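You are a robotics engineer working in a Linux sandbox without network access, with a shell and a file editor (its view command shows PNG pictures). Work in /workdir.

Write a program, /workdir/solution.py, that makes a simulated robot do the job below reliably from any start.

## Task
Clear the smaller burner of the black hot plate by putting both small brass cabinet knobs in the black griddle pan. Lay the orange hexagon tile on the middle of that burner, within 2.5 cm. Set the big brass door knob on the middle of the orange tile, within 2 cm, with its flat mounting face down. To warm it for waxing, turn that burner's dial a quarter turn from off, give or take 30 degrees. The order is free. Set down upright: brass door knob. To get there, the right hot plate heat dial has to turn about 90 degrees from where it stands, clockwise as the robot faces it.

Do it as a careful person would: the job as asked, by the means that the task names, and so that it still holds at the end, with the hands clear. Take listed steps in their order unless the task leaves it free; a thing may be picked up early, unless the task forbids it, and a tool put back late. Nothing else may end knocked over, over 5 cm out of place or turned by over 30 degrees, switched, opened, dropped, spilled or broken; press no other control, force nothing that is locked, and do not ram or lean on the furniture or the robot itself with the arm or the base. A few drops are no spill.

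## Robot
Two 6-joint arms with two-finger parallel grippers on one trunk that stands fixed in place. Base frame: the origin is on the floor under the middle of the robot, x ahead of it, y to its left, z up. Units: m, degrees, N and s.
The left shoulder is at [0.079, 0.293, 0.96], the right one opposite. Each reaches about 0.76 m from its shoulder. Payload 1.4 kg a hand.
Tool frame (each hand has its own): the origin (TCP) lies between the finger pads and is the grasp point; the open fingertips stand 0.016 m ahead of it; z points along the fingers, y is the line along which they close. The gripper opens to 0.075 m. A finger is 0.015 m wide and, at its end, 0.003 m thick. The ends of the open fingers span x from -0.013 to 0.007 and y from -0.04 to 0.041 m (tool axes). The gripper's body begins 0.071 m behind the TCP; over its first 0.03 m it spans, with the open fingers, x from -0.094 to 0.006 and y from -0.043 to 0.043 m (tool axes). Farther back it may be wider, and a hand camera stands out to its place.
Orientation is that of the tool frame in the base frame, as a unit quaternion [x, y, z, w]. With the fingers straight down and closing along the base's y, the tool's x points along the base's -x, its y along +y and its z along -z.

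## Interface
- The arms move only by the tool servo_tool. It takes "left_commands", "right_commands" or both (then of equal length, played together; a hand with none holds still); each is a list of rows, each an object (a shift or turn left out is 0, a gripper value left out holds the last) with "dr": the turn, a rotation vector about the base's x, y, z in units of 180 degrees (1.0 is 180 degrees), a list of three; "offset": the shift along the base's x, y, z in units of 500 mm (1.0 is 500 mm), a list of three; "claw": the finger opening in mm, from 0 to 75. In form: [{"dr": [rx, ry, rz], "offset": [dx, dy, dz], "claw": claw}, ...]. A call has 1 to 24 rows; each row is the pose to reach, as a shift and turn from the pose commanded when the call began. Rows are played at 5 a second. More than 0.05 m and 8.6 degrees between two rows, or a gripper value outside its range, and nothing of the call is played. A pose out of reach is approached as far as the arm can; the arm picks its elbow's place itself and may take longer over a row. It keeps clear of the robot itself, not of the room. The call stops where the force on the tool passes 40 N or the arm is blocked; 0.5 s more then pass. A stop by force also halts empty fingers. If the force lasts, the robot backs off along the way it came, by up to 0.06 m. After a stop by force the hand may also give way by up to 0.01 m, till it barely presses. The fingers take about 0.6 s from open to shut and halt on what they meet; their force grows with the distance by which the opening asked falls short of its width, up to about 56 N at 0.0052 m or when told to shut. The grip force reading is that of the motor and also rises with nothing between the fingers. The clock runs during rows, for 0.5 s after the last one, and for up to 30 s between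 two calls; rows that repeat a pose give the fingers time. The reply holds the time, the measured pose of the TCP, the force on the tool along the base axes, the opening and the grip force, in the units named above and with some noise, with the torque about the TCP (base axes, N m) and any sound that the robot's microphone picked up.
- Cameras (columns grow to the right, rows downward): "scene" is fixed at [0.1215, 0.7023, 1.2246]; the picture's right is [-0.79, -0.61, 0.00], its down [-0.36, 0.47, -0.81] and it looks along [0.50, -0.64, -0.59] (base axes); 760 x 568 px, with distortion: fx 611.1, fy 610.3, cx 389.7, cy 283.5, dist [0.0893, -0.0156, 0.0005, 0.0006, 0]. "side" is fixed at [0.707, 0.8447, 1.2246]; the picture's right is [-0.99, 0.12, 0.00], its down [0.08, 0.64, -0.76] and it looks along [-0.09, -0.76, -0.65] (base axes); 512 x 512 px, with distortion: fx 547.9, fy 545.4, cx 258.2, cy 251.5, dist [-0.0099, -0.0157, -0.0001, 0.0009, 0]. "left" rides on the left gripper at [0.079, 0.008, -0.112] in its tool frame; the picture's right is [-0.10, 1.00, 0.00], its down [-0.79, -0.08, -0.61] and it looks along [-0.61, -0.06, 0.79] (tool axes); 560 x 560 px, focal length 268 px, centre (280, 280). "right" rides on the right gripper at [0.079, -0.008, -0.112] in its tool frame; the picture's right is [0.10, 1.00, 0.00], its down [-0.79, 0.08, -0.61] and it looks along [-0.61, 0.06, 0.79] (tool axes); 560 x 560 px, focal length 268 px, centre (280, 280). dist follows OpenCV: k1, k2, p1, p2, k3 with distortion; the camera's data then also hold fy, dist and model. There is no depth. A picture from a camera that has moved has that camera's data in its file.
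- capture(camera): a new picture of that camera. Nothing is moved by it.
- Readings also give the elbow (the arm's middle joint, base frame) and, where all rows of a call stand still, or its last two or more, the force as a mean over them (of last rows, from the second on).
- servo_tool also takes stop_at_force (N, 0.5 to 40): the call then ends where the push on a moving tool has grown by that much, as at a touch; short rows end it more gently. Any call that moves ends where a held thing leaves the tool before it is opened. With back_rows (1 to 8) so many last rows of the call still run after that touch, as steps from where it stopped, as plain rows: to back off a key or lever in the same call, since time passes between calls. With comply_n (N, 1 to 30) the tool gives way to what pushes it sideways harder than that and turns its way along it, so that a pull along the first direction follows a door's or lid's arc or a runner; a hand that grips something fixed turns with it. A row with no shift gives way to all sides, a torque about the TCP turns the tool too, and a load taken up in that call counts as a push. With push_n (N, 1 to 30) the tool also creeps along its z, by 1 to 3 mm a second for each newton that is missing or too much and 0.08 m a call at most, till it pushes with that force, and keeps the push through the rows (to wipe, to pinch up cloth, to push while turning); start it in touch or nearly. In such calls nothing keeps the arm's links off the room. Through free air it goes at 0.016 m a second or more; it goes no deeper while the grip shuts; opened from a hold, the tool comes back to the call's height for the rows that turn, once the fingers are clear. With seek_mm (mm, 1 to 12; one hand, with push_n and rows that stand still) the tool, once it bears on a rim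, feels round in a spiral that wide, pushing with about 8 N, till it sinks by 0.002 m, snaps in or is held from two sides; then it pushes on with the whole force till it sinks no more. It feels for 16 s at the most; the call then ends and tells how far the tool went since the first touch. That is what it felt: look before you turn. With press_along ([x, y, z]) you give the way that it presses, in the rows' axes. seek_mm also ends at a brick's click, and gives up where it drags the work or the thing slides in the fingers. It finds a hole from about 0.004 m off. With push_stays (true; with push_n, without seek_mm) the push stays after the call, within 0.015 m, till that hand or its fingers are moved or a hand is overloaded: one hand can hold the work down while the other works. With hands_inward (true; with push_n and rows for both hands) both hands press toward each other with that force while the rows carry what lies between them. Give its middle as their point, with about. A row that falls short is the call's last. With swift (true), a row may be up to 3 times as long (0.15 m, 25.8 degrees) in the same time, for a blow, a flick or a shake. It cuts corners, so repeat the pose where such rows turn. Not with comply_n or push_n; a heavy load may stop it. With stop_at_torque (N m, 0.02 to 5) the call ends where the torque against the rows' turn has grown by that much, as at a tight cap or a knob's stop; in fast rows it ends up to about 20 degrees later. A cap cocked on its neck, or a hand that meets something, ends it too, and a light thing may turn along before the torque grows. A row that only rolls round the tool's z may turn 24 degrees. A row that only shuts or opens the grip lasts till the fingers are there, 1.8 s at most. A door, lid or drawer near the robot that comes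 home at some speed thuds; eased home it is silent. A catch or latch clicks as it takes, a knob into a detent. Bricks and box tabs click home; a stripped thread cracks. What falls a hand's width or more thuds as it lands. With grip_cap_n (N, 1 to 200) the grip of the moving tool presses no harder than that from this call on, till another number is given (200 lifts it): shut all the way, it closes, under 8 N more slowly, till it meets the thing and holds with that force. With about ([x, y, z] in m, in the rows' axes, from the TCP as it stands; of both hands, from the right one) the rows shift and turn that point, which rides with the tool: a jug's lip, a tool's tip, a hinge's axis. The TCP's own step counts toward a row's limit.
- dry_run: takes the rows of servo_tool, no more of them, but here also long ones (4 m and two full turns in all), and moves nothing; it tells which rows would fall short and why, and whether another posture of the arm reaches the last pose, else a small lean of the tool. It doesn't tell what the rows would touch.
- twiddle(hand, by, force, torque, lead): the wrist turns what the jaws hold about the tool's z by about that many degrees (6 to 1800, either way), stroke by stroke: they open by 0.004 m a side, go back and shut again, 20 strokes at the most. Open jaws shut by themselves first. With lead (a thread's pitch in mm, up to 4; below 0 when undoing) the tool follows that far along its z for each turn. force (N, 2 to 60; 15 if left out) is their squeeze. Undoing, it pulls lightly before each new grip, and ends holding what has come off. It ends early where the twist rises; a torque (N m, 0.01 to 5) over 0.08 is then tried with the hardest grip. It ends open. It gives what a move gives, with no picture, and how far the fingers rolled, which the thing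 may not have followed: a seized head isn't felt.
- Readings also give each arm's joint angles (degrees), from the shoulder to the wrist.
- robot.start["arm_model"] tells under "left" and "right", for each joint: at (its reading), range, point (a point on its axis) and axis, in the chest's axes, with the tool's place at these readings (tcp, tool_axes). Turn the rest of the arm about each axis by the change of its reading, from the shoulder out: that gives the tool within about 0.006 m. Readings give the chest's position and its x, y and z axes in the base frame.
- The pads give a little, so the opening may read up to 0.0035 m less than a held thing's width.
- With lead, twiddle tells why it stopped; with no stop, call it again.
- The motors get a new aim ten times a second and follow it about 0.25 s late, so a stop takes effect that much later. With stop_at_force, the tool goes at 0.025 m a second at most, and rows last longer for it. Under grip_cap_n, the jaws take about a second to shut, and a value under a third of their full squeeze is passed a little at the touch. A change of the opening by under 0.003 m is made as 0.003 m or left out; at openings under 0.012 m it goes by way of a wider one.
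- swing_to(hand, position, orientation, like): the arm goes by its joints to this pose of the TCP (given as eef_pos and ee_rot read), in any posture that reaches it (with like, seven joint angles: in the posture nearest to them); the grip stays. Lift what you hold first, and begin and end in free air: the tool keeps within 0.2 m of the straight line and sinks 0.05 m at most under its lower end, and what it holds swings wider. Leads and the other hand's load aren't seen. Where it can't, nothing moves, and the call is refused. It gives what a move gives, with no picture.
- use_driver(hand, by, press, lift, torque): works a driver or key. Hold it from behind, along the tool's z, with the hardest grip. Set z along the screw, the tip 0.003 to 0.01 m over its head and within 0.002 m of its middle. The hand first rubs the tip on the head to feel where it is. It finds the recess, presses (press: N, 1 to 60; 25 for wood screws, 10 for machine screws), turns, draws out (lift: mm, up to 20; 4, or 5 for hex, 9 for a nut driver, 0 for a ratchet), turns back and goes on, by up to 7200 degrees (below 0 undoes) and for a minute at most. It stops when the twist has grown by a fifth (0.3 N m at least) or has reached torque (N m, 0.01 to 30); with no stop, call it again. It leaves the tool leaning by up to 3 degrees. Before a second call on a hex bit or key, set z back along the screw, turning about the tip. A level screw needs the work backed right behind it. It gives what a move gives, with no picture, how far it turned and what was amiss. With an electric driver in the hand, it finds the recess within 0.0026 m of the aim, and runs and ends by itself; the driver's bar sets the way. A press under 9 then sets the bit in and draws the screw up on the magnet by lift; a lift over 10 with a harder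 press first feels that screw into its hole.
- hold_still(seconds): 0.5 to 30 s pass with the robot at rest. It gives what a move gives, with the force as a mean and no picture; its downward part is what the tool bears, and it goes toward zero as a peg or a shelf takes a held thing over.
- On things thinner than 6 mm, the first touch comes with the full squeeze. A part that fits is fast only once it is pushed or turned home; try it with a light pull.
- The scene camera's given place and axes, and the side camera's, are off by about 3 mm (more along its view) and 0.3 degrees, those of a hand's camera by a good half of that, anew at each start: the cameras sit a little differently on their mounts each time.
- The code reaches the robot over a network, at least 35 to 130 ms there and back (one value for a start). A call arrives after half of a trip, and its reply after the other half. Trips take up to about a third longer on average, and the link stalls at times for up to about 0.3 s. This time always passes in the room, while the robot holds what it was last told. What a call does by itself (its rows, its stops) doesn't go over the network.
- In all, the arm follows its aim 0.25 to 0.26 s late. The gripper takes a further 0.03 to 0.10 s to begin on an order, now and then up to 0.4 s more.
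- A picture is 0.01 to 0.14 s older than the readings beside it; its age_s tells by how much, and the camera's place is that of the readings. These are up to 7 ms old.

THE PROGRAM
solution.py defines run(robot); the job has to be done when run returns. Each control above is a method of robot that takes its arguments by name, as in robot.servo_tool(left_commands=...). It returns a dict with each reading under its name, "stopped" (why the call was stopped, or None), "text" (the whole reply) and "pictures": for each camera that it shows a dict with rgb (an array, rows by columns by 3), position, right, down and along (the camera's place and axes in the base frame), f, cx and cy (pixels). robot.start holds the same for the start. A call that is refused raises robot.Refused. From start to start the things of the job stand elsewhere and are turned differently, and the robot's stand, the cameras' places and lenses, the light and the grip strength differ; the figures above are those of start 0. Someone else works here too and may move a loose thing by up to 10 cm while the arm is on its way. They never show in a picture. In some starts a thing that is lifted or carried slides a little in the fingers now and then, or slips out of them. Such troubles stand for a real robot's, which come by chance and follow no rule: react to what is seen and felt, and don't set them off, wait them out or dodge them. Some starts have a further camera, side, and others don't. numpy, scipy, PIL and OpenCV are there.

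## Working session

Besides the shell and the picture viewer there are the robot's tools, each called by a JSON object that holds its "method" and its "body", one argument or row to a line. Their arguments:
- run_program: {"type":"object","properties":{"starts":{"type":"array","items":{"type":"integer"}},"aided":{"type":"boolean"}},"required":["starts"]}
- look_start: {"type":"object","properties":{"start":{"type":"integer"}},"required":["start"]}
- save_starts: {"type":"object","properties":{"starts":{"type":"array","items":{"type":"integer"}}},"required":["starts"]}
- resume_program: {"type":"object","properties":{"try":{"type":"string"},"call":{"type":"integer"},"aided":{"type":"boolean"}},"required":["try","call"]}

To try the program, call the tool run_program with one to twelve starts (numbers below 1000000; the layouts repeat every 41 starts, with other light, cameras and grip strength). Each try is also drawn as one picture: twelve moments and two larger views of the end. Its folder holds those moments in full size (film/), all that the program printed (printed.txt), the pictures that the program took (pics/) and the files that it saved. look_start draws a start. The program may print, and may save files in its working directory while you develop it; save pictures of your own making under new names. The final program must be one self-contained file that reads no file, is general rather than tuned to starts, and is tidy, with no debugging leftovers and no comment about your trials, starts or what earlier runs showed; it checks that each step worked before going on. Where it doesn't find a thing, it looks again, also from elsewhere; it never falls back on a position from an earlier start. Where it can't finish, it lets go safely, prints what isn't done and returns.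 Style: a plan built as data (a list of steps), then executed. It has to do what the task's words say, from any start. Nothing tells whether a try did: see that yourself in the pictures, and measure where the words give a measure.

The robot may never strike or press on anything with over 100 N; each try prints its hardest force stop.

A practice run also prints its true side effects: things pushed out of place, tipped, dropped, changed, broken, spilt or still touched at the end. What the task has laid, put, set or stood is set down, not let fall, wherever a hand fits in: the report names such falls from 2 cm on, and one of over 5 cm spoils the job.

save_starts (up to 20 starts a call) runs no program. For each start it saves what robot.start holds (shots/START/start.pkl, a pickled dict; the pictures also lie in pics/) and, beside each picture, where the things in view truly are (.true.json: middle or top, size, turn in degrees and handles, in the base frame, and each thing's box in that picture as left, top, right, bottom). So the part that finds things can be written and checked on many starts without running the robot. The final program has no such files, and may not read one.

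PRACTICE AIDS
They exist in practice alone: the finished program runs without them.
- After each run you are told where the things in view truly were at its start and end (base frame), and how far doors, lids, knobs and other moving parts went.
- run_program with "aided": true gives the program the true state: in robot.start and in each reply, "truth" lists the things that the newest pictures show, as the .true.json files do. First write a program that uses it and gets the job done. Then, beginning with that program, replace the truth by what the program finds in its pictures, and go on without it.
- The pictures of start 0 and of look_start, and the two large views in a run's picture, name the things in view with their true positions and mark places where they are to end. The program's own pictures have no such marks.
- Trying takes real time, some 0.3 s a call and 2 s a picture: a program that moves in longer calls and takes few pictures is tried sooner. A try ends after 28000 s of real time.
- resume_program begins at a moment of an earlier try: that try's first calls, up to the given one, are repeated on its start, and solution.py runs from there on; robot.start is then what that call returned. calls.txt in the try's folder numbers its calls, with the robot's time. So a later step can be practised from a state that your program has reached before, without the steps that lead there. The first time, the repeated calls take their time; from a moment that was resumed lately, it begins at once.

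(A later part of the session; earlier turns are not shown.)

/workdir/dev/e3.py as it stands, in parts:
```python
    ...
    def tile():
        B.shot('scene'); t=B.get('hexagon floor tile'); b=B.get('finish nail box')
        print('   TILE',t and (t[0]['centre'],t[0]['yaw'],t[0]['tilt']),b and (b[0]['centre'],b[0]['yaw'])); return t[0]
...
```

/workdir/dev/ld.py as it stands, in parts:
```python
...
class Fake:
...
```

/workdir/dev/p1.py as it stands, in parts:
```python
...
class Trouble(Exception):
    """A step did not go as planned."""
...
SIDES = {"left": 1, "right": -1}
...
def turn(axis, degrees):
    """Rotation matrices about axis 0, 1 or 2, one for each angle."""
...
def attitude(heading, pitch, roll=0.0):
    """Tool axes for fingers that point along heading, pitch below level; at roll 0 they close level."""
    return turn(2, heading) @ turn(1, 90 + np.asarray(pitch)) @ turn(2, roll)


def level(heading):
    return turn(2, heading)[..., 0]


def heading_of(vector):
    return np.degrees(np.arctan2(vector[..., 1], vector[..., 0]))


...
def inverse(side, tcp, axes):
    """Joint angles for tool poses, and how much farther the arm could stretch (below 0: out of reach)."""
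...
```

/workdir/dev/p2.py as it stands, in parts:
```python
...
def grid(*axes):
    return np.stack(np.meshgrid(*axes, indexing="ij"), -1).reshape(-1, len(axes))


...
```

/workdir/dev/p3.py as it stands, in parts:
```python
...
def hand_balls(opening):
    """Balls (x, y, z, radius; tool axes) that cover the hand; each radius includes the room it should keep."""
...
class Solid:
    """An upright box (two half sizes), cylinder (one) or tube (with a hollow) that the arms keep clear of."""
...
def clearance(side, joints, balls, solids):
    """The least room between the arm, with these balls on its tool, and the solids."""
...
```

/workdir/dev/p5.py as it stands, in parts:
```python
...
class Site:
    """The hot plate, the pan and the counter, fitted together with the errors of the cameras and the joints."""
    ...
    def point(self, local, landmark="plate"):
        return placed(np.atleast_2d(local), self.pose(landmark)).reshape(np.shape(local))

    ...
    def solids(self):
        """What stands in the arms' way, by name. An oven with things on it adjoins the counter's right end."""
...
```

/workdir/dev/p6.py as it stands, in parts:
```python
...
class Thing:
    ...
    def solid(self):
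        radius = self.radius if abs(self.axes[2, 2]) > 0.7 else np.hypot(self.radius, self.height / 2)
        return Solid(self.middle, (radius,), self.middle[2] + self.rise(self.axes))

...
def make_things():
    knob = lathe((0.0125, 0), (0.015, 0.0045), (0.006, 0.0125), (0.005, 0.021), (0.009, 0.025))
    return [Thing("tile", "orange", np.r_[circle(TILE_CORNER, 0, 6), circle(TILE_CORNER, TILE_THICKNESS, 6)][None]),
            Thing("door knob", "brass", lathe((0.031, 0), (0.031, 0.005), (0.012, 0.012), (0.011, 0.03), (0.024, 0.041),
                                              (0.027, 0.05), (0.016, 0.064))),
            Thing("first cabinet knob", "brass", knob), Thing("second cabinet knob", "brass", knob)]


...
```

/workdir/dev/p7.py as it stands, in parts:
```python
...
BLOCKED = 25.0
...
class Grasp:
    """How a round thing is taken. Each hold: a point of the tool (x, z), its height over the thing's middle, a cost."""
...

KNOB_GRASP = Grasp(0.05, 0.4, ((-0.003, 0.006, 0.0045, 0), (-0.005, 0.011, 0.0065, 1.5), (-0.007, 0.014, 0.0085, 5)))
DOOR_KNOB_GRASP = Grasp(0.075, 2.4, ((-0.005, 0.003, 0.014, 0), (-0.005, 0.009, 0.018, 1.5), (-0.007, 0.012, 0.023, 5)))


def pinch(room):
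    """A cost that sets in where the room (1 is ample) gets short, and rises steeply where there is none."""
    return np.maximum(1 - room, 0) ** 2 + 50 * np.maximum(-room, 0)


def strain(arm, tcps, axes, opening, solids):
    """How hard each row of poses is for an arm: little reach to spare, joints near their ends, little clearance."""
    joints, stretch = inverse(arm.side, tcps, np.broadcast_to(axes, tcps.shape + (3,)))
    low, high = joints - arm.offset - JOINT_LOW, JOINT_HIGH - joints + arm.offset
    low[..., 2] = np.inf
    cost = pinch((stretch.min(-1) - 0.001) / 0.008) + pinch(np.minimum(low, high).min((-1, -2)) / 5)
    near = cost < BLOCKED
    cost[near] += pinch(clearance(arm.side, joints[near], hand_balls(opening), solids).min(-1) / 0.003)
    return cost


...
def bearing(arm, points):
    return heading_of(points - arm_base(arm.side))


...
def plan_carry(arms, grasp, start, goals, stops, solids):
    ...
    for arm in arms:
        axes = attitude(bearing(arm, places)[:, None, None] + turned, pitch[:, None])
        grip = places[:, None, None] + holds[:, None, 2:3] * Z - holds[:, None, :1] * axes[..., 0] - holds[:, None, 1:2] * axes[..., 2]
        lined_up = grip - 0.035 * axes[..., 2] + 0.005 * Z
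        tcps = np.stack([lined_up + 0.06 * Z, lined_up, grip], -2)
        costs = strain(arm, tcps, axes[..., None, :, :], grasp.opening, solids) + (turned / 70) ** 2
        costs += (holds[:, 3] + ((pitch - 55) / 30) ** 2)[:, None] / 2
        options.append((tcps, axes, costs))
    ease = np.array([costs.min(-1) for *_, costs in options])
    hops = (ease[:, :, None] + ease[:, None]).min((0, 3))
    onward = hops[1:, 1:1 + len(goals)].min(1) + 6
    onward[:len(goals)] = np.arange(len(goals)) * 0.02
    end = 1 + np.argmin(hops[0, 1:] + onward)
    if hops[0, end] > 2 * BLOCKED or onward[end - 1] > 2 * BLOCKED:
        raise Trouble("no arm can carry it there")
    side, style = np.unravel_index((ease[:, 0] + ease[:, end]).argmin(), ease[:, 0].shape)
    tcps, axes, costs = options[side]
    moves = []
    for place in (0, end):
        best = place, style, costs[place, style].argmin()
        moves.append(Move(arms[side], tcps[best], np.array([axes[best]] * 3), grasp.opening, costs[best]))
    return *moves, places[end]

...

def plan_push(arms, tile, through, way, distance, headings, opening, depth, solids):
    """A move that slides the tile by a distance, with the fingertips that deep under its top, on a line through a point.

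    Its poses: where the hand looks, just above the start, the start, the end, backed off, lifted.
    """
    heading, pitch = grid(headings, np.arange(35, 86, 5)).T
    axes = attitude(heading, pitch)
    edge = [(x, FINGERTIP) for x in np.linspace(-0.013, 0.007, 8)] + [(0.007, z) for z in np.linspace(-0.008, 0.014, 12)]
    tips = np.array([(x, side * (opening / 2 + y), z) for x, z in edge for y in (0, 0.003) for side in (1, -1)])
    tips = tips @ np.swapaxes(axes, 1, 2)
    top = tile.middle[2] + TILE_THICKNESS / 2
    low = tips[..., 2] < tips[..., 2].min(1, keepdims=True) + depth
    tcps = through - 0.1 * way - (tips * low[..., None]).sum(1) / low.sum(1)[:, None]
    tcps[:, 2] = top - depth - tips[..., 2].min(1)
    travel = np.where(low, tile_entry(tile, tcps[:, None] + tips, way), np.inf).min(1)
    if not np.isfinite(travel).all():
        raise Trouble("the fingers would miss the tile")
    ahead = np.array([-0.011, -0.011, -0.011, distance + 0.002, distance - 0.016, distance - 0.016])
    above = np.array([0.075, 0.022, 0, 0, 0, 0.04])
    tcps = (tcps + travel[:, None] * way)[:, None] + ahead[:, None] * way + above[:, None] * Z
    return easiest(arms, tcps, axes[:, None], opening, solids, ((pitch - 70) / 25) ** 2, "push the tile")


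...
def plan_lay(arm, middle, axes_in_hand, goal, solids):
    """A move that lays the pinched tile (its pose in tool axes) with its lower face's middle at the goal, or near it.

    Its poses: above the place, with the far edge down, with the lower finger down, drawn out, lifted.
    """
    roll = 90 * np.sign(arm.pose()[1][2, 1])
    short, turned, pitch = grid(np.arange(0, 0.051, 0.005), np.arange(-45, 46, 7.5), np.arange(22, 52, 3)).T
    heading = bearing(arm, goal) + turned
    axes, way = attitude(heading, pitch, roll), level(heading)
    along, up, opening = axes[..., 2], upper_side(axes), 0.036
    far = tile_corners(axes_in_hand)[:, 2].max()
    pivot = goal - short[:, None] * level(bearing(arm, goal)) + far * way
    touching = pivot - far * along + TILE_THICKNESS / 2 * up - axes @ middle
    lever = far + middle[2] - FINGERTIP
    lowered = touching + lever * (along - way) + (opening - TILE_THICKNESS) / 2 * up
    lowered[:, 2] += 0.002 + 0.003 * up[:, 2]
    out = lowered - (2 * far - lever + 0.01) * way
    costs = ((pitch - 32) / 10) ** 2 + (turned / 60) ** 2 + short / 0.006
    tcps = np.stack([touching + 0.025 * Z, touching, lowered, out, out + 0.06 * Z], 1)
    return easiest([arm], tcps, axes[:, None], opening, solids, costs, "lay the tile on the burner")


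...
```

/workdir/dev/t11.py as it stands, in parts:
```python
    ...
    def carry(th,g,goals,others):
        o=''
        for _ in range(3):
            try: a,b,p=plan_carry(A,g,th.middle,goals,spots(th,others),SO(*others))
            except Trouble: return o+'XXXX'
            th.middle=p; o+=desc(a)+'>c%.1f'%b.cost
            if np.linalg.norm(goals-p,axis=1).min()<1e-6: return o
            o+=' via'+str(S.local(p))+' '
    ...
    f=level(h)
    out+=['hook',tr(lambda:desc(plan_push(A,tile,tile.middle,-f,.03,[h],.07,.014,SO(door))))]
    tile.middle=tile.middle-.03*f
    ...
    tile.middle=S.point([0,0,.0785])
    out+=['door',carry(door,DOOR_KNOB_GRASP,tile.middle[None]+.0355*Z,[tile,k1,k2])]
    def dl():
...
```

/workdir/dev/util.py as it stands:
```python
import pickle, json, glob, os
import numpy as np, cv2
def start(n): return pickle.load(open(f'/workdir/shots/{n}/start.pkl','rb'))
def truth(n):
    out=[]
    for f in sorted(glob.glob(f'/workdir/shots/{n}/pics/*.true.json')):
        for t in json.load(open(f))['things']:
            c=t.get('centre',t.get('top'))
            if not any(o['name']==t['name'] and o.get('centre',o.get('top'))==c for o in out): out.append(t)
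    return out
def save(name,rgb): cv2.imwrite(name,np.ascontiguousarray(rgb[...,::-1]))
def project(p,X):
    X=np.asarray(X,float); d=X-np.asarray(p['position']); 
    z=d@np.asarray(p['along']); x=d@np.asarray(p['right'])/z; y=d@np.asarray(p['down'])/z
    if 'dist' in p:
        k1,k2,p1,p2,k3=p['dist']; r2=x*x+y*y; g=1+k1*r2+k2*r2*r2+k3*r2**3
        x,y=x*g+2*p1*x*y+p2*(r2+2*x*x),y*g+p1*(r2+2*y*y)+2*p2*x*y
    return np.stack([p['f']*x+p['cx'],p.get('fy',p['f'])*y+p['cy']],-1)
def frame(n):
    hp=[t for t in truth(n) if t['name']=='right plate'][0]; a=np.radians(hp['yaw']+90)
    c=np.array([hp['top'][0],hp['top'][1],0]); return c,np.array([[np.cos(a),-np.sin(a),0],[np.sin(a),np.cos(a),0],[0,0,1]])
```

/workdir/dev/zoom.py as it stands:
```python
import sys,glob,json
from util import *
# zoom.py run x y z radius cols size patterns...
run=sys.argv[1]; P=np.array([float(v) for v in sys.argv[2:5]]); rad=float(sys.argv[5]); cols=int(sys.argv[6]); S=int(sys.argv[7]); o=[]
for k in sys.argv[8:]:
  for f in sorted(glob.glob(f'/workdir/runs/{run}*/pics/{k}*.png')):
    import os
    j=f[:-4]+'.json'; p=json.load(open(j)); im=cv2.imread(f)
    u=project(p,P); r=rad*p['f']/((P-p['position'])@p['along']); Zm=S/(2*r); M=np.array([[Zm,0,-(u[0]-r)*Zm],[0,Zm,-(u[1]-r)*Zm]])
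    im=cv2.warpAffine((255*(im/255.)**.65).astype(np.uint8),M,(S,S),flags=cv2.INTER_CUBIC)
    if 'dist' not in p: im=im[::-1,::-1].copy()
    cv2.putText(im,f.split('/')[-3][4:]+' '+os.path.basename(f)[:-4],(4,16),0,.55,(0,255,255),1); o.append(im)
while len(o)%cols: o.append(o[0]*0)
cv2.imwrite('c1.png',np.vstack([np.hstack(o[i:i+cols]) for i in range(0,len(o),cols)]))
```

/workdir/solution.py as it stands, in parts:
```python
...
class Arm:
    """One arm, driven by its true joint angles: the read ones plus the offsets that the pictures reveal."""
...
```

```bash
cd /workdir/dev; export OMP_NUM_THREADS=1; cat > t12.py <<'E'
from ld import *
import ld
np.set_printoptions(precision=3,suppress=True,linewidth=220)
n=1
r=Fake(n); arms={s:Arm(r,s) for s in SIDES}; A=list(arms.values()); S=Site(r,arms); c,R=frame(n); h=heading_of(R[:,0])
S.values[:9]=[*c[:2],.44,h,*(c+R@[-.02,.24,0])[:2],*(c+R@[-.2396,-.415,0])[:2],h]
so=S.solids(); so['box']=Solid(S.point([-.14,-.235,0]),BOX_HALF,.49,h); tile,door,k1,k2=make_things(); T=truth(n)
for t in (tile,door,k1,k2): t.axes=np.eye(3)
tile.middle=S.point([-.14,-.235,.0535]); tile.axes=turn(2,h+30); door.middle=np.array([t['centre'] for t in T if 'door' in t['name']][0])
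so['door']=door.solid()
def eas(arms,tcps,axes,opening,solids,costs,what):
    for a in arms[1:]:
        J,st=inverse(a.side,tcps,np.broadcast_to(axes,tcps.shape+(3,)))
        for i in range(len(tcps)):
            print(a.side,round(heading_of(axes[i,0,:,2])),round(np.degrees(np.arcsin(-axes[i,0,2,2]))),st[i]*1e3,{k:round(clearance(a.side,J[i],hand_balls(opening),[s]).min()*1e3,1).item() for k,s in so.items() if k in('box','door','plate')})
ld.easiest=eas
plan_push(A,tile,tile.middle,-level(h),.03,[h-8,h],.07,.014,list(so.values()))
E
python t12.py
```

```text
right 37 35 [ 15.169  -9.547 -21.01   13.226  -0.953  20.197] {'plate': 52.3, 'box': 3.6, 'door': 37.7}
right 37 40 [  9.706 -13.255 -24.028  11.043  -3.499  16.34 ] {'plate': 54.8, 'box': 3.6, 'door': 44.0}
right 37 45 [  0.225 -21.007 -31.087   4.774 -10.112   8.408] {'plate': 55.8, 'box': 2.4, 'door': 52.9}
right 37 50 [-12.869 -32.458 -41.867  -5.279 -20.483  -3.241] {'plate': 57.0, 'box': 3.1, 'door': 64.2}
right 37 55 [-26.717 -44.875 -53.692 -16.506 -31.972 -15.858] {'plate': 58.3, 'box': 1.0, 'door': 77.8}
right 37 60 [-43.412 -60.29  -68.565 -30.855 -46.551 -31.466] {'plate': 60.5, 'box': 6.4, 'door': 93.4}
right 37 65 [-60.638 -76.46  -84.28  -46.147 -62.029 -47.808] {'plate': 62.3, 'box': 11.7, 'door': 110.5}
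right 37 70 [ -79.926  -94.867 -102.297  -63.807  -79.846  -66.363] {'plate': 69.0, 'box': 21.3, 'door': 125.0}
right 37 75 [-100.062 -114.32  -121.44   -82.665  -98.829  -85.934] {'plate': 78.6, 'box': 31.9, 'door': 138.6}
right 37 80 [-120.818 -134.582 -141.466 -102.471 -118.733 -106.28 ] {'plate': 90.6, 'box': 48.3, 'door': 150.4}
right 37 85 [-141.983 -155.432 -162.153 -122.994 -139.328 -127.181] {'plate': 102.3, 'box': 66.8, 'door': 160.3}
right 45 35 [ 16.834  -7.844 -19.296  14.574   0.551  21.665] {'plate': 57.7, 'box': 4.2, 'door': 45.9}
right 45 40 [ 11.498 -11.432 -22.197  12.51   -1.876  17.935] {'plate': 58.8, 'box': 4.5, 'door': 52.3}
right 45 45 [  2.259 -18.958 -29.037   6.475  -8.261  10.245] {'plate': 59.4, 'box': 2.7, 'door': 61.0}
right 45 50 [-10.431 -30.027 -39.445  -3.185 -18.247  -0.999] {'plate': 60.0, 'box': 2.1, 'door': 71.9}
right 45 55 [-23.917 -42.104 -50.938 -14.049 -29.386 -13.246] {'plate': 60.8, 'box': 1.1, 'door': 85.2}
right 45 60 [-40.146 -57.074 -65.376 -27.921 -43.506 -28.376] {'plate': 60.2, 'box': 5.2, 'door': 100.3}
right 45 65 [-56.912 -72.802 -80.657 -42.735 -58.524 -44.242] {'plate': 63.9, 'box': 10.4, 'door': 116.7}
right 45 70 [-75.677 -90.702 -98.174 -59.846 -75.814 -62.254] {'plate': 71.1, 'box': 18.6, 'door': 130.7}
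right 45 75 [ -95.285 -109.641 -116.808  -78.144  -94.26   -81.275] {'plate': 81.5, 'box': 28.9, 'door': 143.3}
right 45 80 [-115.521 -129.393 -136.33   -97.394 -113.63  -101.079] {'plate': 93.1, 'box': 44.3, 'door': 153.3}
right 45 85 [-136.185 -149.75  -156.528 -117.379 -133.708 -121.455] {'plate': 104.4, 'box': 62.5, 'door': 159.8}
```

```bash
cd /workdir/dev; for f in e3 e4 e5 e6; do echo "## $f"; cut -c1-260 $f.py | head -24; done; for r in 009 010 011 012 013; do echo "## $r"; grep -E "hexagon|pull|drag|hook" ../runs/${r}*/printed.txt | cut -c1-170 | head -12; done
```

```text
## e3
def run(robot):
    OFF['right']=np.array([0.1,-0.25,0.55,-0.23,0.07,-1.21]); OFF['left']=np.array([.64,1.1,-1.99,2.72,-.05,4.56])
    B=Bot(robot); c,Rh=hp_frame(B); h='right'
    B.goto('left',[20,5,115,45,0,0])
    def tile():
        B.shot('scene'); t=B.get('hexagon floor tile'); b=B.get('finish nail box')
        print('   TILE',t and (t[0]['centre'],t[0]['yaw'],t[0]['tilt']),b and (b[0]['centre'],b[0]['yaw'])); return t[0]
    for pitch,corner,dx,dz in ((80,(.007,0,.012),-.018,0),(75,(-.008,0,.014),.018,0),(55,(-.006,0,.016),.018,0)):
        t=tile(); C=np.array(t['centre']); C[2]=.4935; az=(t['yaw']+30)%60-30; R=ori(az,pitch); f=rz(az)[:,0]
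        p=C-f*dx+[0,0,dz]-R@np.array(corner); back=-.006*f*np.sign(dx)
        print('==',pitch,ik(h,p,R))
        B.goto(h,ik(h,p+[0,0,.04]+back,R)[0],claw=75)
        B.reach(h,p+back+[0,0,.015],R,n=2); B.reach(h,p+back,R,n=2); B.reach(h,p,R); B.shot(h)
        for w in (72,68,64):
            B.grip(h,w); B.show(h,'gripped'); tile()
            if B.last[h+'_grip_force']>20: break
        B.shot(h)
        if B.last[h+'_grip_force']>20:
            B.reach(h,p+[0,0,.02],R,n=1); B.show(h,'lifted'); B.shot(h); tile()
            B.note(robot.hold_still(seconds=10),'hold'); B.show(h,'held'); t=tile()
            B.reach(h,p,R,n=2)
        B.grip(h,75); B.reach(h,p+back+[0,0,.04],R,n=1); tile()
    B.dump()
## e4
def run(robot):
    B=Bot(robot); h='right'; out=[]
    B.goto('left',[20,5,115,45,0,0])
    q0,_=ik(h,np.array([.55,-.15,.58]),ori(15,48)); B.goto(h,q0); qc=q0.copy()
    def go(q,n,tag):
        a=ik(h,*B.cmd[h])[0]; r=B.play(h,[fk(h,a+(q-a)*t) for t in np.arange(1,n+1)/n])
        out.append((tag,q.copy(),B.q(h),ik(h,*B.pose(h))[0],B.pose(h)[0],r[h+'_contact_force']))
    for j,st in enumerate((.15,.4,.3,.3,.25)):
        for s in [1]*7+[-1]*10+[1]*3:
            qc[j]+=s*st; go(qc,1,'j%d'%j)
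    for k in range(3): go(qc,5,'hold')
    for k in range(8):
        p=np.array([.55,-.15,.58])+np.array([.004*k,.002*k,0]); R=ori(15,48)
        go(ik(h,p+[-.02,0,.04],R)[0],3,'up'); go(ik(h,p,R)[0],[3,12][k%2],'down%d'%(k%2)); go(ik(h,p,R)[0],1,'rest')
    pickle.dump(out,open('sys.pkl','wb'))
## e5
np.set_printoptions(precision=4,suppress=True,linewidth=200)
def run(robot):
    A={s:Arm(robot,s) for s in SIDES}; L,Rr=A['left'],A['right']
    Rr.offset=np.array([0.1,-0.25,0.55,-0.23,0.07,-1.21]); L.offset=np.array([.64,1.1,-1.99,2.72,-.05,4.56])
    def look(*names,cam='scene'):
        T=robot.capture(camera=cam)['truth']; o=[t for t in T if t['name'] in names]
        print('    truth',[(t['name'][:9],t['centre'],t.get('yaw'),t.get('tilt',t.get('now'))) for t in o]); return o
    def go(a,p,R,tag='',**k):
        a.glide(p,R,**k); e0=p-a.pose()[0]; e=a.settle(p,R)
        print(tag,(e0*1e3).round(1),(e*1e3).round(1),'rot',spin_between(R,a.pose()[1]).round(1),'sag',a.sag.round(1),'w',a.opening())
    def st(a,tag): print(tag,'err',((a.pose()[0]-a.goal()[0])*1e3).round(1),'F',a.reading('contact_force'),'w',a.opening(),a.reading('grip_force'))
    c=np.array([.59,.015,0]); TN='hexagon floor tile'; BN='finish nail box'
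    L.swing(np.array([20,5,115,45,0,0.]))
    a=Rr; R=attitude(10,60); C=c+[-.14,-.235,.497]; tip=np.array([.006,0,.016])
    p=C+[.008,0,0]-R@tip
    a.swing(a.solve(p+.05*Z,R),claws=0.0,grip_cap_n=10); go(a,p+.008*Z,R,'above')
    a.glide(p-.005*Z,R,step=.003,learn=False); st(a,'pressed'); look(TN,BN)
    a.glide(p-.005*Z-.028*X,R,step=.003,learn=False); st(a,'dragged'); t=look(TN,BN); robot.capture(camera='right')
    a.glide(p+.04*Z-.028*X,R); t=look(TN)[0]; C=np.array(t['centre']); C[2]=.4935
    if C[0]>c[0]-.16:
        R=attitude(0,70); p=C+[.03,0,.004]
        a.swing(a.solve(p+.05*Z,R),claws=.075); go(a,p,R,'hook'); robot.capture(camera='right')
        go(a,np.r_[c[0]-.168+.013+.0065,p[1:]],R,'pulled',step=.003); robot.capture(camera='right'); t=look(TN,BN)
        a.glide(a.goal()[0]+[.008,0,.04]); C=np.array(look(TN)[0]['centre']); C[2]=.4935
## e6
def run(robot):
    L,a,c=setup(robot); L.swing(PARK)
    for pitch,dx in ((75,.018),(42,-.018)):
        t=look(TN)[0]; C=np.array(t['centre']); C[2]=.49; az=(t['yaw'])%60-30; az+=60*(az<0); R=attitude(az,pitch); f=level(az)
        edge=-.005/np.tan(np.radians(pitch)) if dx>0 else .005*np.tan(np.radians(90-pitch))**-1
        p=C+f*(dx-edge)+.001*Z-R@np.array([.006,0,.016]); back=.008*f*np.sign(dx); print('==',pitch,az,inverse('right',p,R))
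        a.swing(a.solve(p+.04*Z+back,R),claws=.075); go(a,p+back+.02*Z,R,'a',step=.005); go(a,p+back,R,'b',step=.004); look(TN); go(a,p,R,'c',step=.003); look(TN)
        for w in (.071,.067,.063):
            a.grip(w,20); st(a,'grip'); look(TN)
            if a.reading('grip_force')>12: break
        if a.reading('grip_force')>12:
            a.grip(0,40); st(a,'hard'); look(TN)
            a.glide(p+.015*Z,step=.003); st(a,'up'); look(TN); robot.capture(camera='right'); a.reply=robot.hold_still(seconds=15); st(a,'held'); look(TN)
            go(a,p,R,'down',step=.003)
        a.grip(.075); a.sag*=0; go(a,p+back,R,'back',step=.003); a.glide(p+back+.04*Z)
    look(TN)
## 009
    truth [('hexagon f', [0.45, -0.22, 0.493], 180.0, 0), ('finish na', [0.45, -0.22, 0.465], 180.0, 0)]
dragged err [11.2  2.   5.8] F [1.0, -0.9, -2.0] w 0.0 0.1
    truth [('hexagon f', [0.443, -0.221, 0.493], 180.0, 0), ('finish na', [0.45, -0.22, 0.465], 180.0, 0)]
    truth [('hexagon f', [0.443, -0.221, 0.493], 180.0, 0)]
hook [-2.2  0.1  0.7] [ 1.5 -0.4  1. ] rot [-0.1  0.6  0.2] sag [ 0.  -0.2  0.  -0.1  0.1 -0.2] w 0.0749
pulled [-8.4 -0.2 -4.5] [-3.9 -0.4 -2.1] rot [ 0.1 -1.1 -0.2] sag [ 0.1  0.5 -0.1  1.7 -0.3  0.1] w 0.0749
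    truth [('hexagon f', [0.42, -0.221, 0.493], 180.0, 0), ('finish na', [0.45, -0.22, 0.465], 180.0, 0)]
    truth [('hexagon f', [0.396, -0.224, 0.481], -180.0, 62)]
## 010
    truth [('hexagon f', [0.45, -0.22, 0.493], 180.0, 0)]
    truth [('hexagon f', [0.442, -0.221, 0.493], -180.0, 0)]
    truth [('hexagon f', [0.439, -0.221, 0.493], 179.0, 0)]
    truth [('hexagon f', [0.438, -0.222, 0.493], 180.0, 0)]
    truth [('hexagon f', [0.438, -0.222, 0.493], 180.0, 0)]
    truth [('hexagon f', [0.46, -0.22, 0.492], 179.0, 0)]
    truth [('hexagon f', [0.461, -0.22, 0.492], 178.0, 0)]
## 011
    truth [('hexagon f', [0.45, -0.22, 0.493], 180.0, 0)]
    truth [('hexagon f', [0.45, -0.22, 0.493], 180.0, 0)]
    truth [('hexagon f', [0.45, -0.22, 0.493], 180.0, 0)]
    truth [('hexagon f', [0.45, -0.22, 0.493], 180.0, 0)]
    truth [('hexagon f', [0.45, -0.22, 0.494], -180.0, 0)]
    truth [('hexagon f', [0.449, -0.221, 0.494], -180.0, 0)]
## 012
hook [ 0.7 -1.2  2.1] [0.1 0.9 0.8] rot [-0.2  0.5 -0.3] sag [-0.2 -0.2  0.3 -0.3 -0.  -0.1] w 0.0699
pull [-0.5  0.1 -0.7] [-0.5  0.1 -0.7] rot [-0.  -0.1  0. ] sag [-0.1 -0.2  0.2 -0.2 -0.1 -0.1] w 0.0699
    truth [('hexagon f', [0.449, -0.22, 0.493], -179.0, 0), ('finish na', [0.45, -0.22, 0.465], 180.0, 0)]
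pull [-5.2  0.4 -2.1] [ 0.3  0.2 -0.2] rot [-0.1 -0.5  0. ] sag [-0.1 -0.  -0.   1.1 -0.3 -0. ] w 0.0699
    truth [('hexagon f', [0.438, -0.221, 0.493], -179.0, 0), ('finish na', [0.45, -0.22, 0.465], 180.0, 0)]
pull [-1.1 -0.5 -1.4] [-0.3 -0.3 -0.8] rot [ 0.1 -0.3 -0.2] sag [-0.1  0.1 -0.2  1.3 -0.3 -0.1] w 0.0699
    truth [('hexagon f', [0.427, -0.22, 0.493], -180.0, 0), ('finish na', [0.45, -0.22, 0.465], 180.0, 0)]
    truth [('hexagon f', [0.426, -0.22, 0.493], -180.0, 0)]
    truth [('hexagon f', [0.426, -0.22, 0.493], -180.0, 0)]
    truth [('hexagon f', [0.401, -0.19, 0.471], 138.0, 48)]
    truth [('hexagon f', [0.404, -0.192, 0.472], 136.0, 50)]
    truth [('hexagon f', [0.404, -0.192, 0.472], 136.0, 50)]
## 013
```

```bash
cd /workdir/dev; ls ../runs/014_start10/pics | grep png | tr '\n' ' '; python zoom.py 014 0.445 0.015 0.48 0.04 5 300 '*_right' ; python - <<'E'
import cv2
im=cv2.imread('/workdir/dev/c1.png'); print(im.shape)
E
```

```text
000_left.png 000_right.png 000_scene.png 000_side.png 002_scene.png 017_scene.png 026_scene.png 040_scene.png 047_right.png 049_scene.png 056_scene.png 059_scene.png 062_scene.png 064_scene.png 075_scene.png 076_right.png 078_scene.png 079_right.png 081_scene.png 082_right.png 085_scene.png 087_scene.png 088_right.png 096_scene.png 097_side.png 099_scene.png 100_right.png 102_scene.png 104_scene.png 109_right.png 111_right.png 115_scene.png 123_scene.png 124_right.png 129_scene.png 131_scene.png 134_scene.png 139_right.png 146_right.png 147_scene.png 149_scene.png 150_right.png 152_scene.png 153_right.png 155_scene.png 156_right.png 158_scene.png 159_right.png 161_scene.png 163_right.png 167_right.png 168_scene.png (1200, 1500, 3)
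```

```bash
cd /workdir/dev; python zoom.py 014 0.445 0.015 0.48 0.05 4 350 139_right 146_right 159_right 163_right 167_right 168_scene 000_scene 000_side
```

```text
(no output)
```

View /workdir/dev/c1.png

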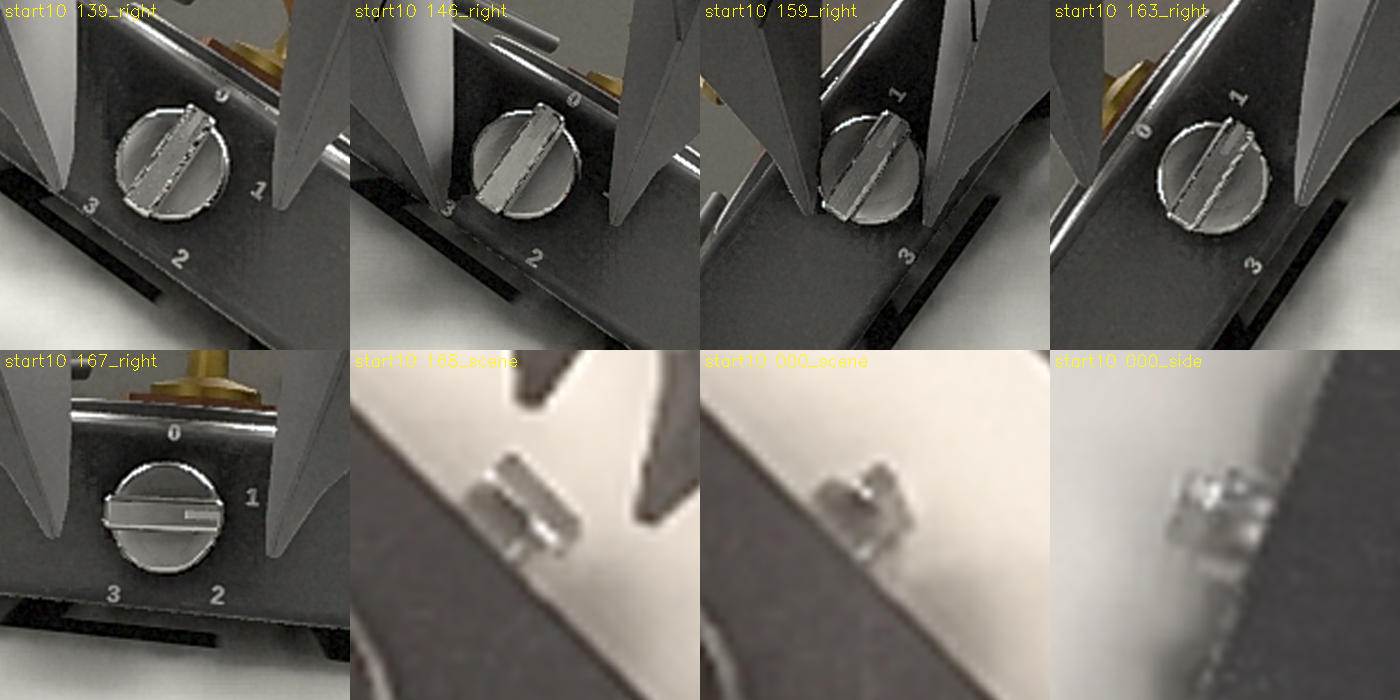

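```bash
cd /workdir/dev; export OMP_NUM_THREADS=1; python - <<'E'
s=open('p7.py').read()
s=s.replace('''KNOB_GRASP = Grasp(0.05, 0.4, ((-0.003, 0.006, 0.0045, 0), (-0.005, 0.011, 0.0065, 1.5), (-0.007, 0.014, 0.0085, 5)))
DOOR_KNOB_GRASP = Grasp(0.075, 2.4, ((-0.005, 0.003, 0.014, 0), (-0.005, 0.009, 0.018, 1.5), (-0.007, 0.012, 0.023, 5)))
''','''KNOB_GRASP = Grasp(0.05, 0.4, ((-0.003, 0.006, 0.0045, 0), (-0.005, 0.011, 0.0065, 1.5), (-0.008, 0.014, 0.0085, 5),
                               (-0.015, 0.019, 0.0085, 14)))
DOOR_KNOB_GRASP = Grasp(0.075, 2.4, ((-0.005, 0.003, 0.014, 0), (-0.005, 0.009, 0.018, 1.5), (-0.007, 0.012, 0.023, 5),
                                     (-0.011, 0.015, 0.027, 14)))
''')
s=s.replace('def pinch(room)','def tightness(room)').replace('cost = pinch(','cost = tightness(').replace('+ pinch(np.min','+ tightness(np.min').replace('+= pinch(','+= tightness(')
s=s.replace('''    ease = np.array([costs.min(-1) for *_, costs in options])
''','''    ease = np.array([costs.min(-1) for *_, costs in options])
    ease[ease > BLOCKED] = np.inf
''')
s=s.replace('''    if hops[0, end] > 2 * BLOCKED or onward[end - 1] > 2 * BLOCKED:
''','''    if np.isinf(hops[0, end] + onward[end - 1]):
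''')
s=s.replace('''def plan_push(arms, tile, through, way, distance, headings, opening, depth, solids):
    """A move that slides the tile by a distance, with the fingertips that deep under its top, on a line through a point.
''','''def plan_push(arms, tile, through, way, distance, headings, opening, depths, solids):
    """A move that slides the tile by a distance along a line through a point, with the fingertips deep under its top.
''')
s=s.replace('''    heading, pitch = grid(headings, np.arange(35, 86, 5)).T
''','''    heading, pitch, depth = grid(headings, np.arange(35, 86, 5), depths).T
''')
s=s.replace('''tips[..., 2].min(1, keepdims=True) + depth
''','''(tips[..., 2].min(1) + depth)[:, None]
''')
s=s.replace('''    if not np.isfinite(travel).all():
        raise Trouble("the fingers would miss the tile")
    ahead = np.array([-0.011, -0.011, -0.011, distance + 0.002, distance - 0.016, distance - 0.016])
''','''    costs = ((pitch - 70) / 25) ** 2 + (max(depths) - depth) / 0.002 + np.where(np.isinf(travel), np.inf, 0)
    travel[np.isinf(travel)] = 0
    ahead = np.array([-0.009, -0.009, -0.009, distance + 0.003, distance - 0.016, distance - 0.016])
''')
s=s.replace('''solids, ((pitch - 70) / 25) ** 2, "push the tile")''','''solids, costs, "push the tile")''')
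s=s.replace("np.arange(0, 0.051, 0.005)","np.arange(0, 0.061, 0.005)")
open('p7.py','w').write(s)
s=open('t11.py').read()
s=s.replace("[h],.07,.014","[h],.07,[.014,.01,.007]")
s=s.replace("out+=['door',carry(door,DOOR_KNOB_GRASP,tile.middle[None]+.0355*Z,[tile,k1,k2])]","out+=['door',carry(door,DOOR_KNOB_GRASP,tile.middle[None]+.0355*Z,[tile,k1,k2])]")
open('t11.py','w').write(s)
E
(python t11.py "[1,12,20]" > o1.txt & python t11.py "[18,3]" > o2.txt; wait); cat o1.txt o2.txt
```

```text
1 [0.513 0.251] L c0.0 h-10 p60>c0.1|L c0.0 h-2 p56>c0.0|hook|XXXX|scoop|R c0.3 h52 p24 r-1 lay R c7.5 h66 p34 s40|door|XXXX|dial|L c2.6 h11 p27 90 [0.0, 0.0] 11s
12 [0.59  0.165] L c0.0 h-14 p56>c0.0|L c0.0 h-10 p56>c0.0|hook|R c0.0 h0 p70|scoop|R c0.0 h-7 p18 r-1 lay R c6.2 h56 p34 s35|door|L c3.1 h-36 p36>c2.7|dial|L c2.0 h-22 p41 90 [0.0, 0.0] 12s
20 [0.69  0.065] L c0.1 h-21 p44>c0.1|XXXX|hook|R c0.2 h0 p60|scoop|R c0.2 h-15 p21 r-1 lay R c9.8 h45 p34 s55|door|XXXX|dial|L c3.7 h-27 p25 90 [0.0, 0.0] 6s
18 [ 0.64  -0.035] L c0.1 h-31 p44>c0.1|L c4.7 h-27 p32>c2.8|hook|R c0.0 h0 p70|scoop|R c0.4 h-30 p21 r-1 lay R c0.1 h25 p31 s0|door|R c0.1 h17 p44>c0.1|dial|R c0.9 h-15 p28 90 [0.0, 0.0] 11s
3 [0.64  0.115] L c0.0 h-18 p52>c0.0|L c0.0 h-14 p48>c0.0|hook|R c0.0 h0 p70|scoop|R c0.1 h-7 p21 r-1 lay R c7.5 h51 p34 s40|door|R c0.0 h13 p56>c0.0 via[-0.205 -0.085  0.032] L c0.0 h-36 p52>c0.0|dial|L c1.4 h-21 p32 90 [0.0, 0.0] 13s
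```

```bash
cd /workdir/dev; export OMP_NUM_THREADS=1; cat > t12.py <<'E'
from ld import *
import ld
np.set_printoptions(precision=1,suppress=True,linewidth=220)
def setup(n):
    global A,S,so,tile,door,k1,k2,h
    r=Fake(n); arms={s:Arm(r,s) for s in SIDES}; A=list(arms.values()); S=Site(r,arms); c,R=frame(n); h=heading_of(R[:,0])
    S.values[:9]=[*c[:2],.44,h,*(c+R@[-.02,.24,0])[:2],*(c+R@[-.2396,-.415,0])[:2],h]
    so=S.solids(); so['box']=Solid(S.point([-.14,-.235,0]),BOX_HALF,.49,h); tile,door,k1,k2=make_things(); T=truth(n)
    for t in (tile,door,k1,k2): t.axes=np.eye(3)
    tile.middle=S.point([-.14,-.235,.0535]); tile.axes=turn(2,h+30); door.middle=np.array([t['centre'] for t in T if 'door' in t['name']][0])
    k1.middle=S.point([-.05,.015,.0875]); k2.middle=S.point([.01,.035,.0875])
def probe(a,g,P,tag):
    print(tag,a.side,P*1e3)
    for hd in g.holds[1:]:
      for pitch in (24,28,32,36,40):
        ax=attitude(bearing(a,P),pitch); grip=P+hd[2]*Z-hd[0]*ax[:,0]-hd[1]*ax[:,2]; lu=grip-.035*ax[:,2]+.005*Z; t=np.array([lu+.06*Z,lu,grip])
        J,st=inverse(a.side,t,np.array([ax]*3))
        cl={k:round(clearance(a.side,J,hand_balls(g.opening),[s]).min()*1e3,1).item() for k,s in so.items()}
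        print(' ',hd[:3],pitch,st*1e3,J[2],{k:v for k,v in cl.items() if v<5})
setup(20); probe(A[0],KNOB_GRASP,k2.middle,'k2'); probe(A[1],DOOR_KNOB_GRASP,door.middle,'door'); probe(A[0],DOOR_KNOB_GRASP,S.point([0,0,.114]),'put')
setup(1); probe(A[0],DOOR_KNOB_GRASP,door.middle,'door'); probe(A[1],DOOR_KNOB_GRASP,door.middle,'door')
E
python t12.py
```

```text
k2 left [700.  100.  527.5]
  (-0.005, 0.011, 0.0065) 24 [60.6 30.2 -7.1] [-17.4 123.4   0.  -23.2  -0.    0. ] {'plate': 2.3}
  (-0.005, 0.011, 0.0065) 28 [57.9 29.7 -7.8] [-17.4 121.5   0.  -17.2  -0.   -0. ] {}
  (-0.005, 0.011, 0.0065) 32 [ 53.   27.  -10.4] [-17.4 119.6   0.  -11.3   0.   -0. ] {}
  (-0.005, 0.011, 0.0065) 36 [ 45.9  22.1 -14.8] [-17.4 117.7   0.   -5.5   0.    0. ] {}
  (-0.005, 0.011, 0.0065) 40 [ 36.8  15.1 -20.8] [-17.4 115.9   0.    0.3  -0.    0. ] {}
  (-0.008, 0.014, 0.0085) 24 [64.4 33.7 -3.5] [-17.4 123.6   0.  -23.4  -0.    0. ] {'plate': 2.8}
  (-0.008, 0.014, 0.0085) 28 [61.9 33.6 -4. ] [-17.4 121.6   0.  -17.4  -0.   -0. ] {}
  (-0.008, 0.014, 0.0085) 32 [57.2 31.1 -6.3] [-17.4 119.7   0.  -11.4   0.    0. ] {}
  (-0.008, 0.014, 0.0085) 36 [ 50.3  26.5 -10.4] [-17.4 117.8   0.   -5.5   0.    0. ] {}
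  (-0.008, 0.014, 0.0085) 40 [ 41.3  19.7 -16.3] [-17.4 115.9   0.    0.3  -0.    0. ] {}
  (-0.015, 0.019, 0.0085) 24 [68.9 37.4  0.2] [-17.4 123.    3.  -25.8   0.    0. ] {'burner': 3.0}
  (-0.015, 0.019, 0.0085) 28 [67.2 38.1  0.5] [-17.4 119.9   5.1 -20.8  -0.   -0. ] {'burner': 3.9}
  (-0.015, 0.019, 0.0085) 32 [63.3 36.4 -1.1] [-17.4 120.4   0.  -12.2   0.    0. ] {}
  (-0.015, 0.019, 0.0085) 36 [57.  32.5 -4.5] [-17.4 118.5   0.   -6.2   0.    0. ] {}
  (-0.015, 0.019, 0.0085) 40 [48.6 26.3 -9.8] [-17.4 116.6   0.   -0.3  -0.    0. ] {}
door right [ 687. -189.  472.]
  (-0.005, 0.009, 0.018) 24 [65.2 28.9 -8. ] [ 10.  129.4   0.  -29.2  -0.   -0. ] {'counter': 4.2, 'box': -3.6}
  (-0.005, 0.009, 0.018) 28 [64.9 30.7 -6.9] [ 10.  127.5   0.  -23.3   0.    0. ] {'box': -3.4}
  (-0.005, 0.009, 0.018) 32 [62.3 30.2 -7.6] [ 10.  125.6   0.  -17.3  -0.    0. ] {'box': -3.1}
  (-0.005, 0.009, 0.018) 36 [ 57.5  27.6 -10.2] [ 10.  123.7   0.  -11.4  -0.   -0. ] {'box': -0.6}
  (-0.005, 0.009, 0.018) 40 [ 50.6  22.7 -14.5] [ 10.  121.8   0.   -5.6  -0.   -0. ] {}
  (-0.007, 0.012, 0.023) 24 [70.6 34.4 -2.5] [ 10.  129.3   0.  -29.1   0.    0. ] {'box': -3.7}
  (-0.007, 0.012, 0.023) 28 [70.4 36.3 -1.2] [ 10.  127.3   0.  -23.1   0.    0. ] {'box': -3.6}
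  (-0.007, 0.012, 0.023) 32 [67.8 36.  -1.8] [ 10.  125.4   0.  -17.1  -0.   -0. ] {'box': -3.3}
  (-0.007, 0.012, 0.023) 36 [63.  33.4 -4.3] [ 10.  123.4   0.  -11.2  -0.   -0. ] {'box': 0.1}
  (-0.007, 0.012, 0.023) 40 [56.  28.6 -8.6] [ 10.  121.5   0.   -5.3   0.    0. ] {}
  (-0.011, 0.015, 0.027) 24 [75.1 38.8  1.9] [ 10.  124.7   9.8 -34.3   0.    0. ] {'box': -3.3}
  (-0.011, 0.015, 0.027) 28 [75.2 41.1  3.5] [ 10.  121.   13.4 -30.1  -0.   -0. ] {'box': -3.0}
  (-0.011, 0.015, 0.027) 32 [73.  41.1  3.2] [ 10.  119.2  12.8 -23.8   0.    0. ] {'box': -2.8}
  (-0.011, 0.015, 0.027) 36 [68.4 38.8  1.1] [ 10.  119.9   7.4 -15.   -0.   -0. ] {'box': 0.3}
  (-0.011, 0.015, 0.027) 40 [61.7 34.2 -2.9] [ 10.  121.5   0.   -5.3   0.   -0. ] {}
put left [690.  65. 554.]
  (-0.005, 0.009, 0.018) 24 [73.  46.5  9.2] [-20.5 109.1  21.7 -30.5   0.   -0. ] {}
  (-0.005, 0.009, 0.018) 28 [68.8 44.6  7.3] [-20.5 108.3  19.3 -23.3   0.    0. ] {}
  (-0.005, 0.009, 0.018) 32 [62.3 40.5  3.6] [-20.5 109.2  13.5 -14.4   0.    0. ] {}
  (-0.005, 0.009, 0.018) 36 [53.8 34.2 -1.9] [-20.5 113.9   0.   -1.7   0.    0. ] {}
  (-0.005, 0.009, 0.018) 40 [43.4 26.  -9. ] [-20.5 112.1   0.    4.1  -0.   -0. ] {}
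  (-0.007, 0.012, 0.023) 24 [78.  51.8 14.5] [-20.5 106.2  27.2 -33.1   0.    0. ] {}
  (-0.007, 0.012, 0.023) 28 [73.7 49.9 12.6] [-20.5 105.   25.4 -26.2   0.    0. ] {}
  (-0.007, 0.012, 0.023) 32 [67.3 45.8  9. ] [-20.5 105.   21.4 -18.1   0.    0. ] {}
  (-0.007, 0.012, 0.023) 36 [58.7 39.5  3.5] [-20.5 107.   13.4  -8.1   0.    0. ] {}
  (-0.007, 0.012, 0.023) 40 [48.2 31.2 -3.7] [-20.5 111.7   0.    4.5   0.   -0. ] {}
  (-0.011, 0.015, 0.027) 24 [82.6 56.3 19. ] [-20.5 104.3  31.2 -35.3   0.    0. ] {}
  (-0.011, 0.015, 0.027) 28 [78.6 54.8 17.5] [-20.5 102.8  29.9 -28.5   0.    0. ] {}
  (-0.011, 0.015, 0.027) 32 [72.4 51.  14.1] [-20.5 102.3  26.9 -20.9   0.    0. ] {}
  (-0.011, 0.015, 0.027) 36 [64.  44.9  8.9] [-20.5 103.1  21.3 -12.2   0.    0. ] {}
  (-0.011, 0.015, 0.027) 40 [53.6 36.7  1.9] [-20.5 106.8   9.9  -0.5   0.   -0. ] {}
door left [655.  95. 472.]
  (-0.005, 0.009, 0.018) 24 [71.3 34.5 -2.3] [-19.  130.    0.  -29.7   0.    0. ] {'counter': 0.6, 'plate': -61.0, 'ring': -0.2}
  (-0.005, 0.009, 0.018) 28 [71.2 36.5 -1. ] [-19.  128.    0.  -23.8   0.   -0. ] {'plate': -50.8, 'ring': -0.2}
  (-0.005, 0.009, 0.018) 32 [68.8 36.3 -1.6] [-19.  126.1   0.  -17.8   0.    0. ] {'plate': -39.4, 'ring': -0.2}
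  (-0.005, 0.009, 0.018) 36 [64.1 33.8 -4. ] [-19.  124.1   0.  -11.9   0.    0. ] {'plate': -27.0, 'ring': 2.2}
  (-0.005, 0.009, 0.018) 40 [57.3 29.1 -8.2] [-19.  122.3   0.   -6.    0.    0. ] {'plate': -13.8, 'ring': 1.8}
  (-0.007, 0.012, 0.023) 24 [76.7 40.1  3.3] [-19.  123.5  12.9 -36.2   0.    0. ] {'counter': 3.5, 'plate': -58.1, 'ring': -0.0}
  (-0.007, 0.012, 0.023) 28 [76.7 42.2  4.7] [-19.  120.3  15.4 -31.5   0.    0. ] {'plate': -46.8, 'ring': 0.0}
  (-0.007, 0.012, 0.023) 32 [74.3 42.   4.2] [-19.  118.7  14.6 -25.1   0.    0. ] {'plate': -35.5, 'ring': 0.6}
  (-0.007, 0.012, 0.023) 36 [69.7 39.6  1.9] [-19.  119.1   9.8 -16.6  -0.   -0. ] {'plate': -24.1, 'ring': 2.1}
  (-0.007, 0.012, 0.023) 40 [62.8 35.  -2.3] [-19.  122.    0.   -5.7   0.    0. ] {'plate': -11.5, 'ring': 2.5}
  (-0.011, 0.015, 0.027) 24 [81.2 44.4  7.6] [-19.  120.4  19.7 -39.9   0.    0. ] {'plate': -56.5, 'ring': 0.4}
  (-0.011, 0.015, 0.027) 28 [81.5 46.9  9.4] [-19.  117.3  21.9 -35.    0.    0. ] {'plate': -44.9, 'ring': 0.5}
  (-0.011, 0.015, 0.027) 32 [79.5 47.1  9.3] [-19.  115.3  21.7 -28.8   0.    0. ] {'plate': -33.3, 'ring': 1.2}
  (-0.011, 0.015, 0.027) 36 [75.1 45.   7.3] [-19.  114.6  19.2 -21.6   0.    0. ] {'plate': -21.5, 'ring': 1.2}
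  (-0.011, 0.015, 0.027) 40 [68.4 40.6  3.4] [-19.  115.6  13.1 -12.5  -0.    0. ] {'plate': -9.8, 'ring': 2.4}
door right [655.  95. 472.]
  (-0.005, 0.009, 0.018) 24 [ -0.7 -32.6 -69.9] [ 33.6 124.6   0.  -24.4  -0.   -0. ] {}
  (-0.005, 0.009, 0.018) 28 [ -2.6 -32.6 -70.2] [ 33.6 122.9   0.  -18.7  -0.   -0. ] {}
  (-0.005, 0.009, 0.018) 32 [ -6.7 -34.8 -72.3] [ 33.6 121.2   0.  -13.   -0.   -0. ] {}
  (-0.005, 0.009, 0.018) 36 [-12.8 -39.  -76.1] [ 33.6 119.5   0.   -7.3  -0.   -0. ] {}
  (-0.005, 0.009, 0.018) 40 [-20.9 -45.2 -81.6] [ 33.6 117.9   0.   -1.7  -0.    0. ] {}
  (-0.007, 0.012, 0.023) 24 [  4.6 -27.2 -64.5] [ 33.6 124.5   0.  -24.2  -0.   -0. ] {}
  (-0.007, 0.012, 0.023) 28 [  2.7 -27.1 -64.7] [ 33.6 122.7   0.  -18.5  -0.   -0. ] {}
  (-0.007, 0.012, 0.023) 32 [ -1.3 -29.2 -66.7] [ 33.6 121.    0.  -12.7  -0.   -0. ] {}
  (-0.007, 0.012, 0.023) 36 [ -7.5 -33.3 -70.5] [ 33.6 119.3   0.   -7.   -0.   -0. ] {}
  (-0.007, 0.012, 0.023) 40 [-15.6 -39.6 -75.9] [ 33.6 117.6   0.   -1.4  -0.   -0. ] {}
  (-0.011, 0.015, 0.027) 24 [  9.1 -22.7 -60. ] [ 33.6 124.6   0.  -24.3  -0.   -0. ] {}
  (-0.011, 0.015, 0.027) 28 [  7.6 -22.3 -59.9] [ 33.6 122.8   0.  -18.6  -0.   -0. ] {}
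  (-0.011, 0.015, 0.027) 32 [  3.8 -24.  -61.6] [ 33.6 121.    0.  -12.8  -0.    0. ] {}
  (-0.011, 0.015, 0.027) 36 [ -2.1 -27.9 -65.1] [ 33.6 119.3   0.   -7.   -0.   -0. ] {}
  (-0.011, 0.015, 0.027) 40 [-10.1 -33.9 -70.3] [ 33.6 117.6   0.   -1.3  -0.   -0. ] {}
```

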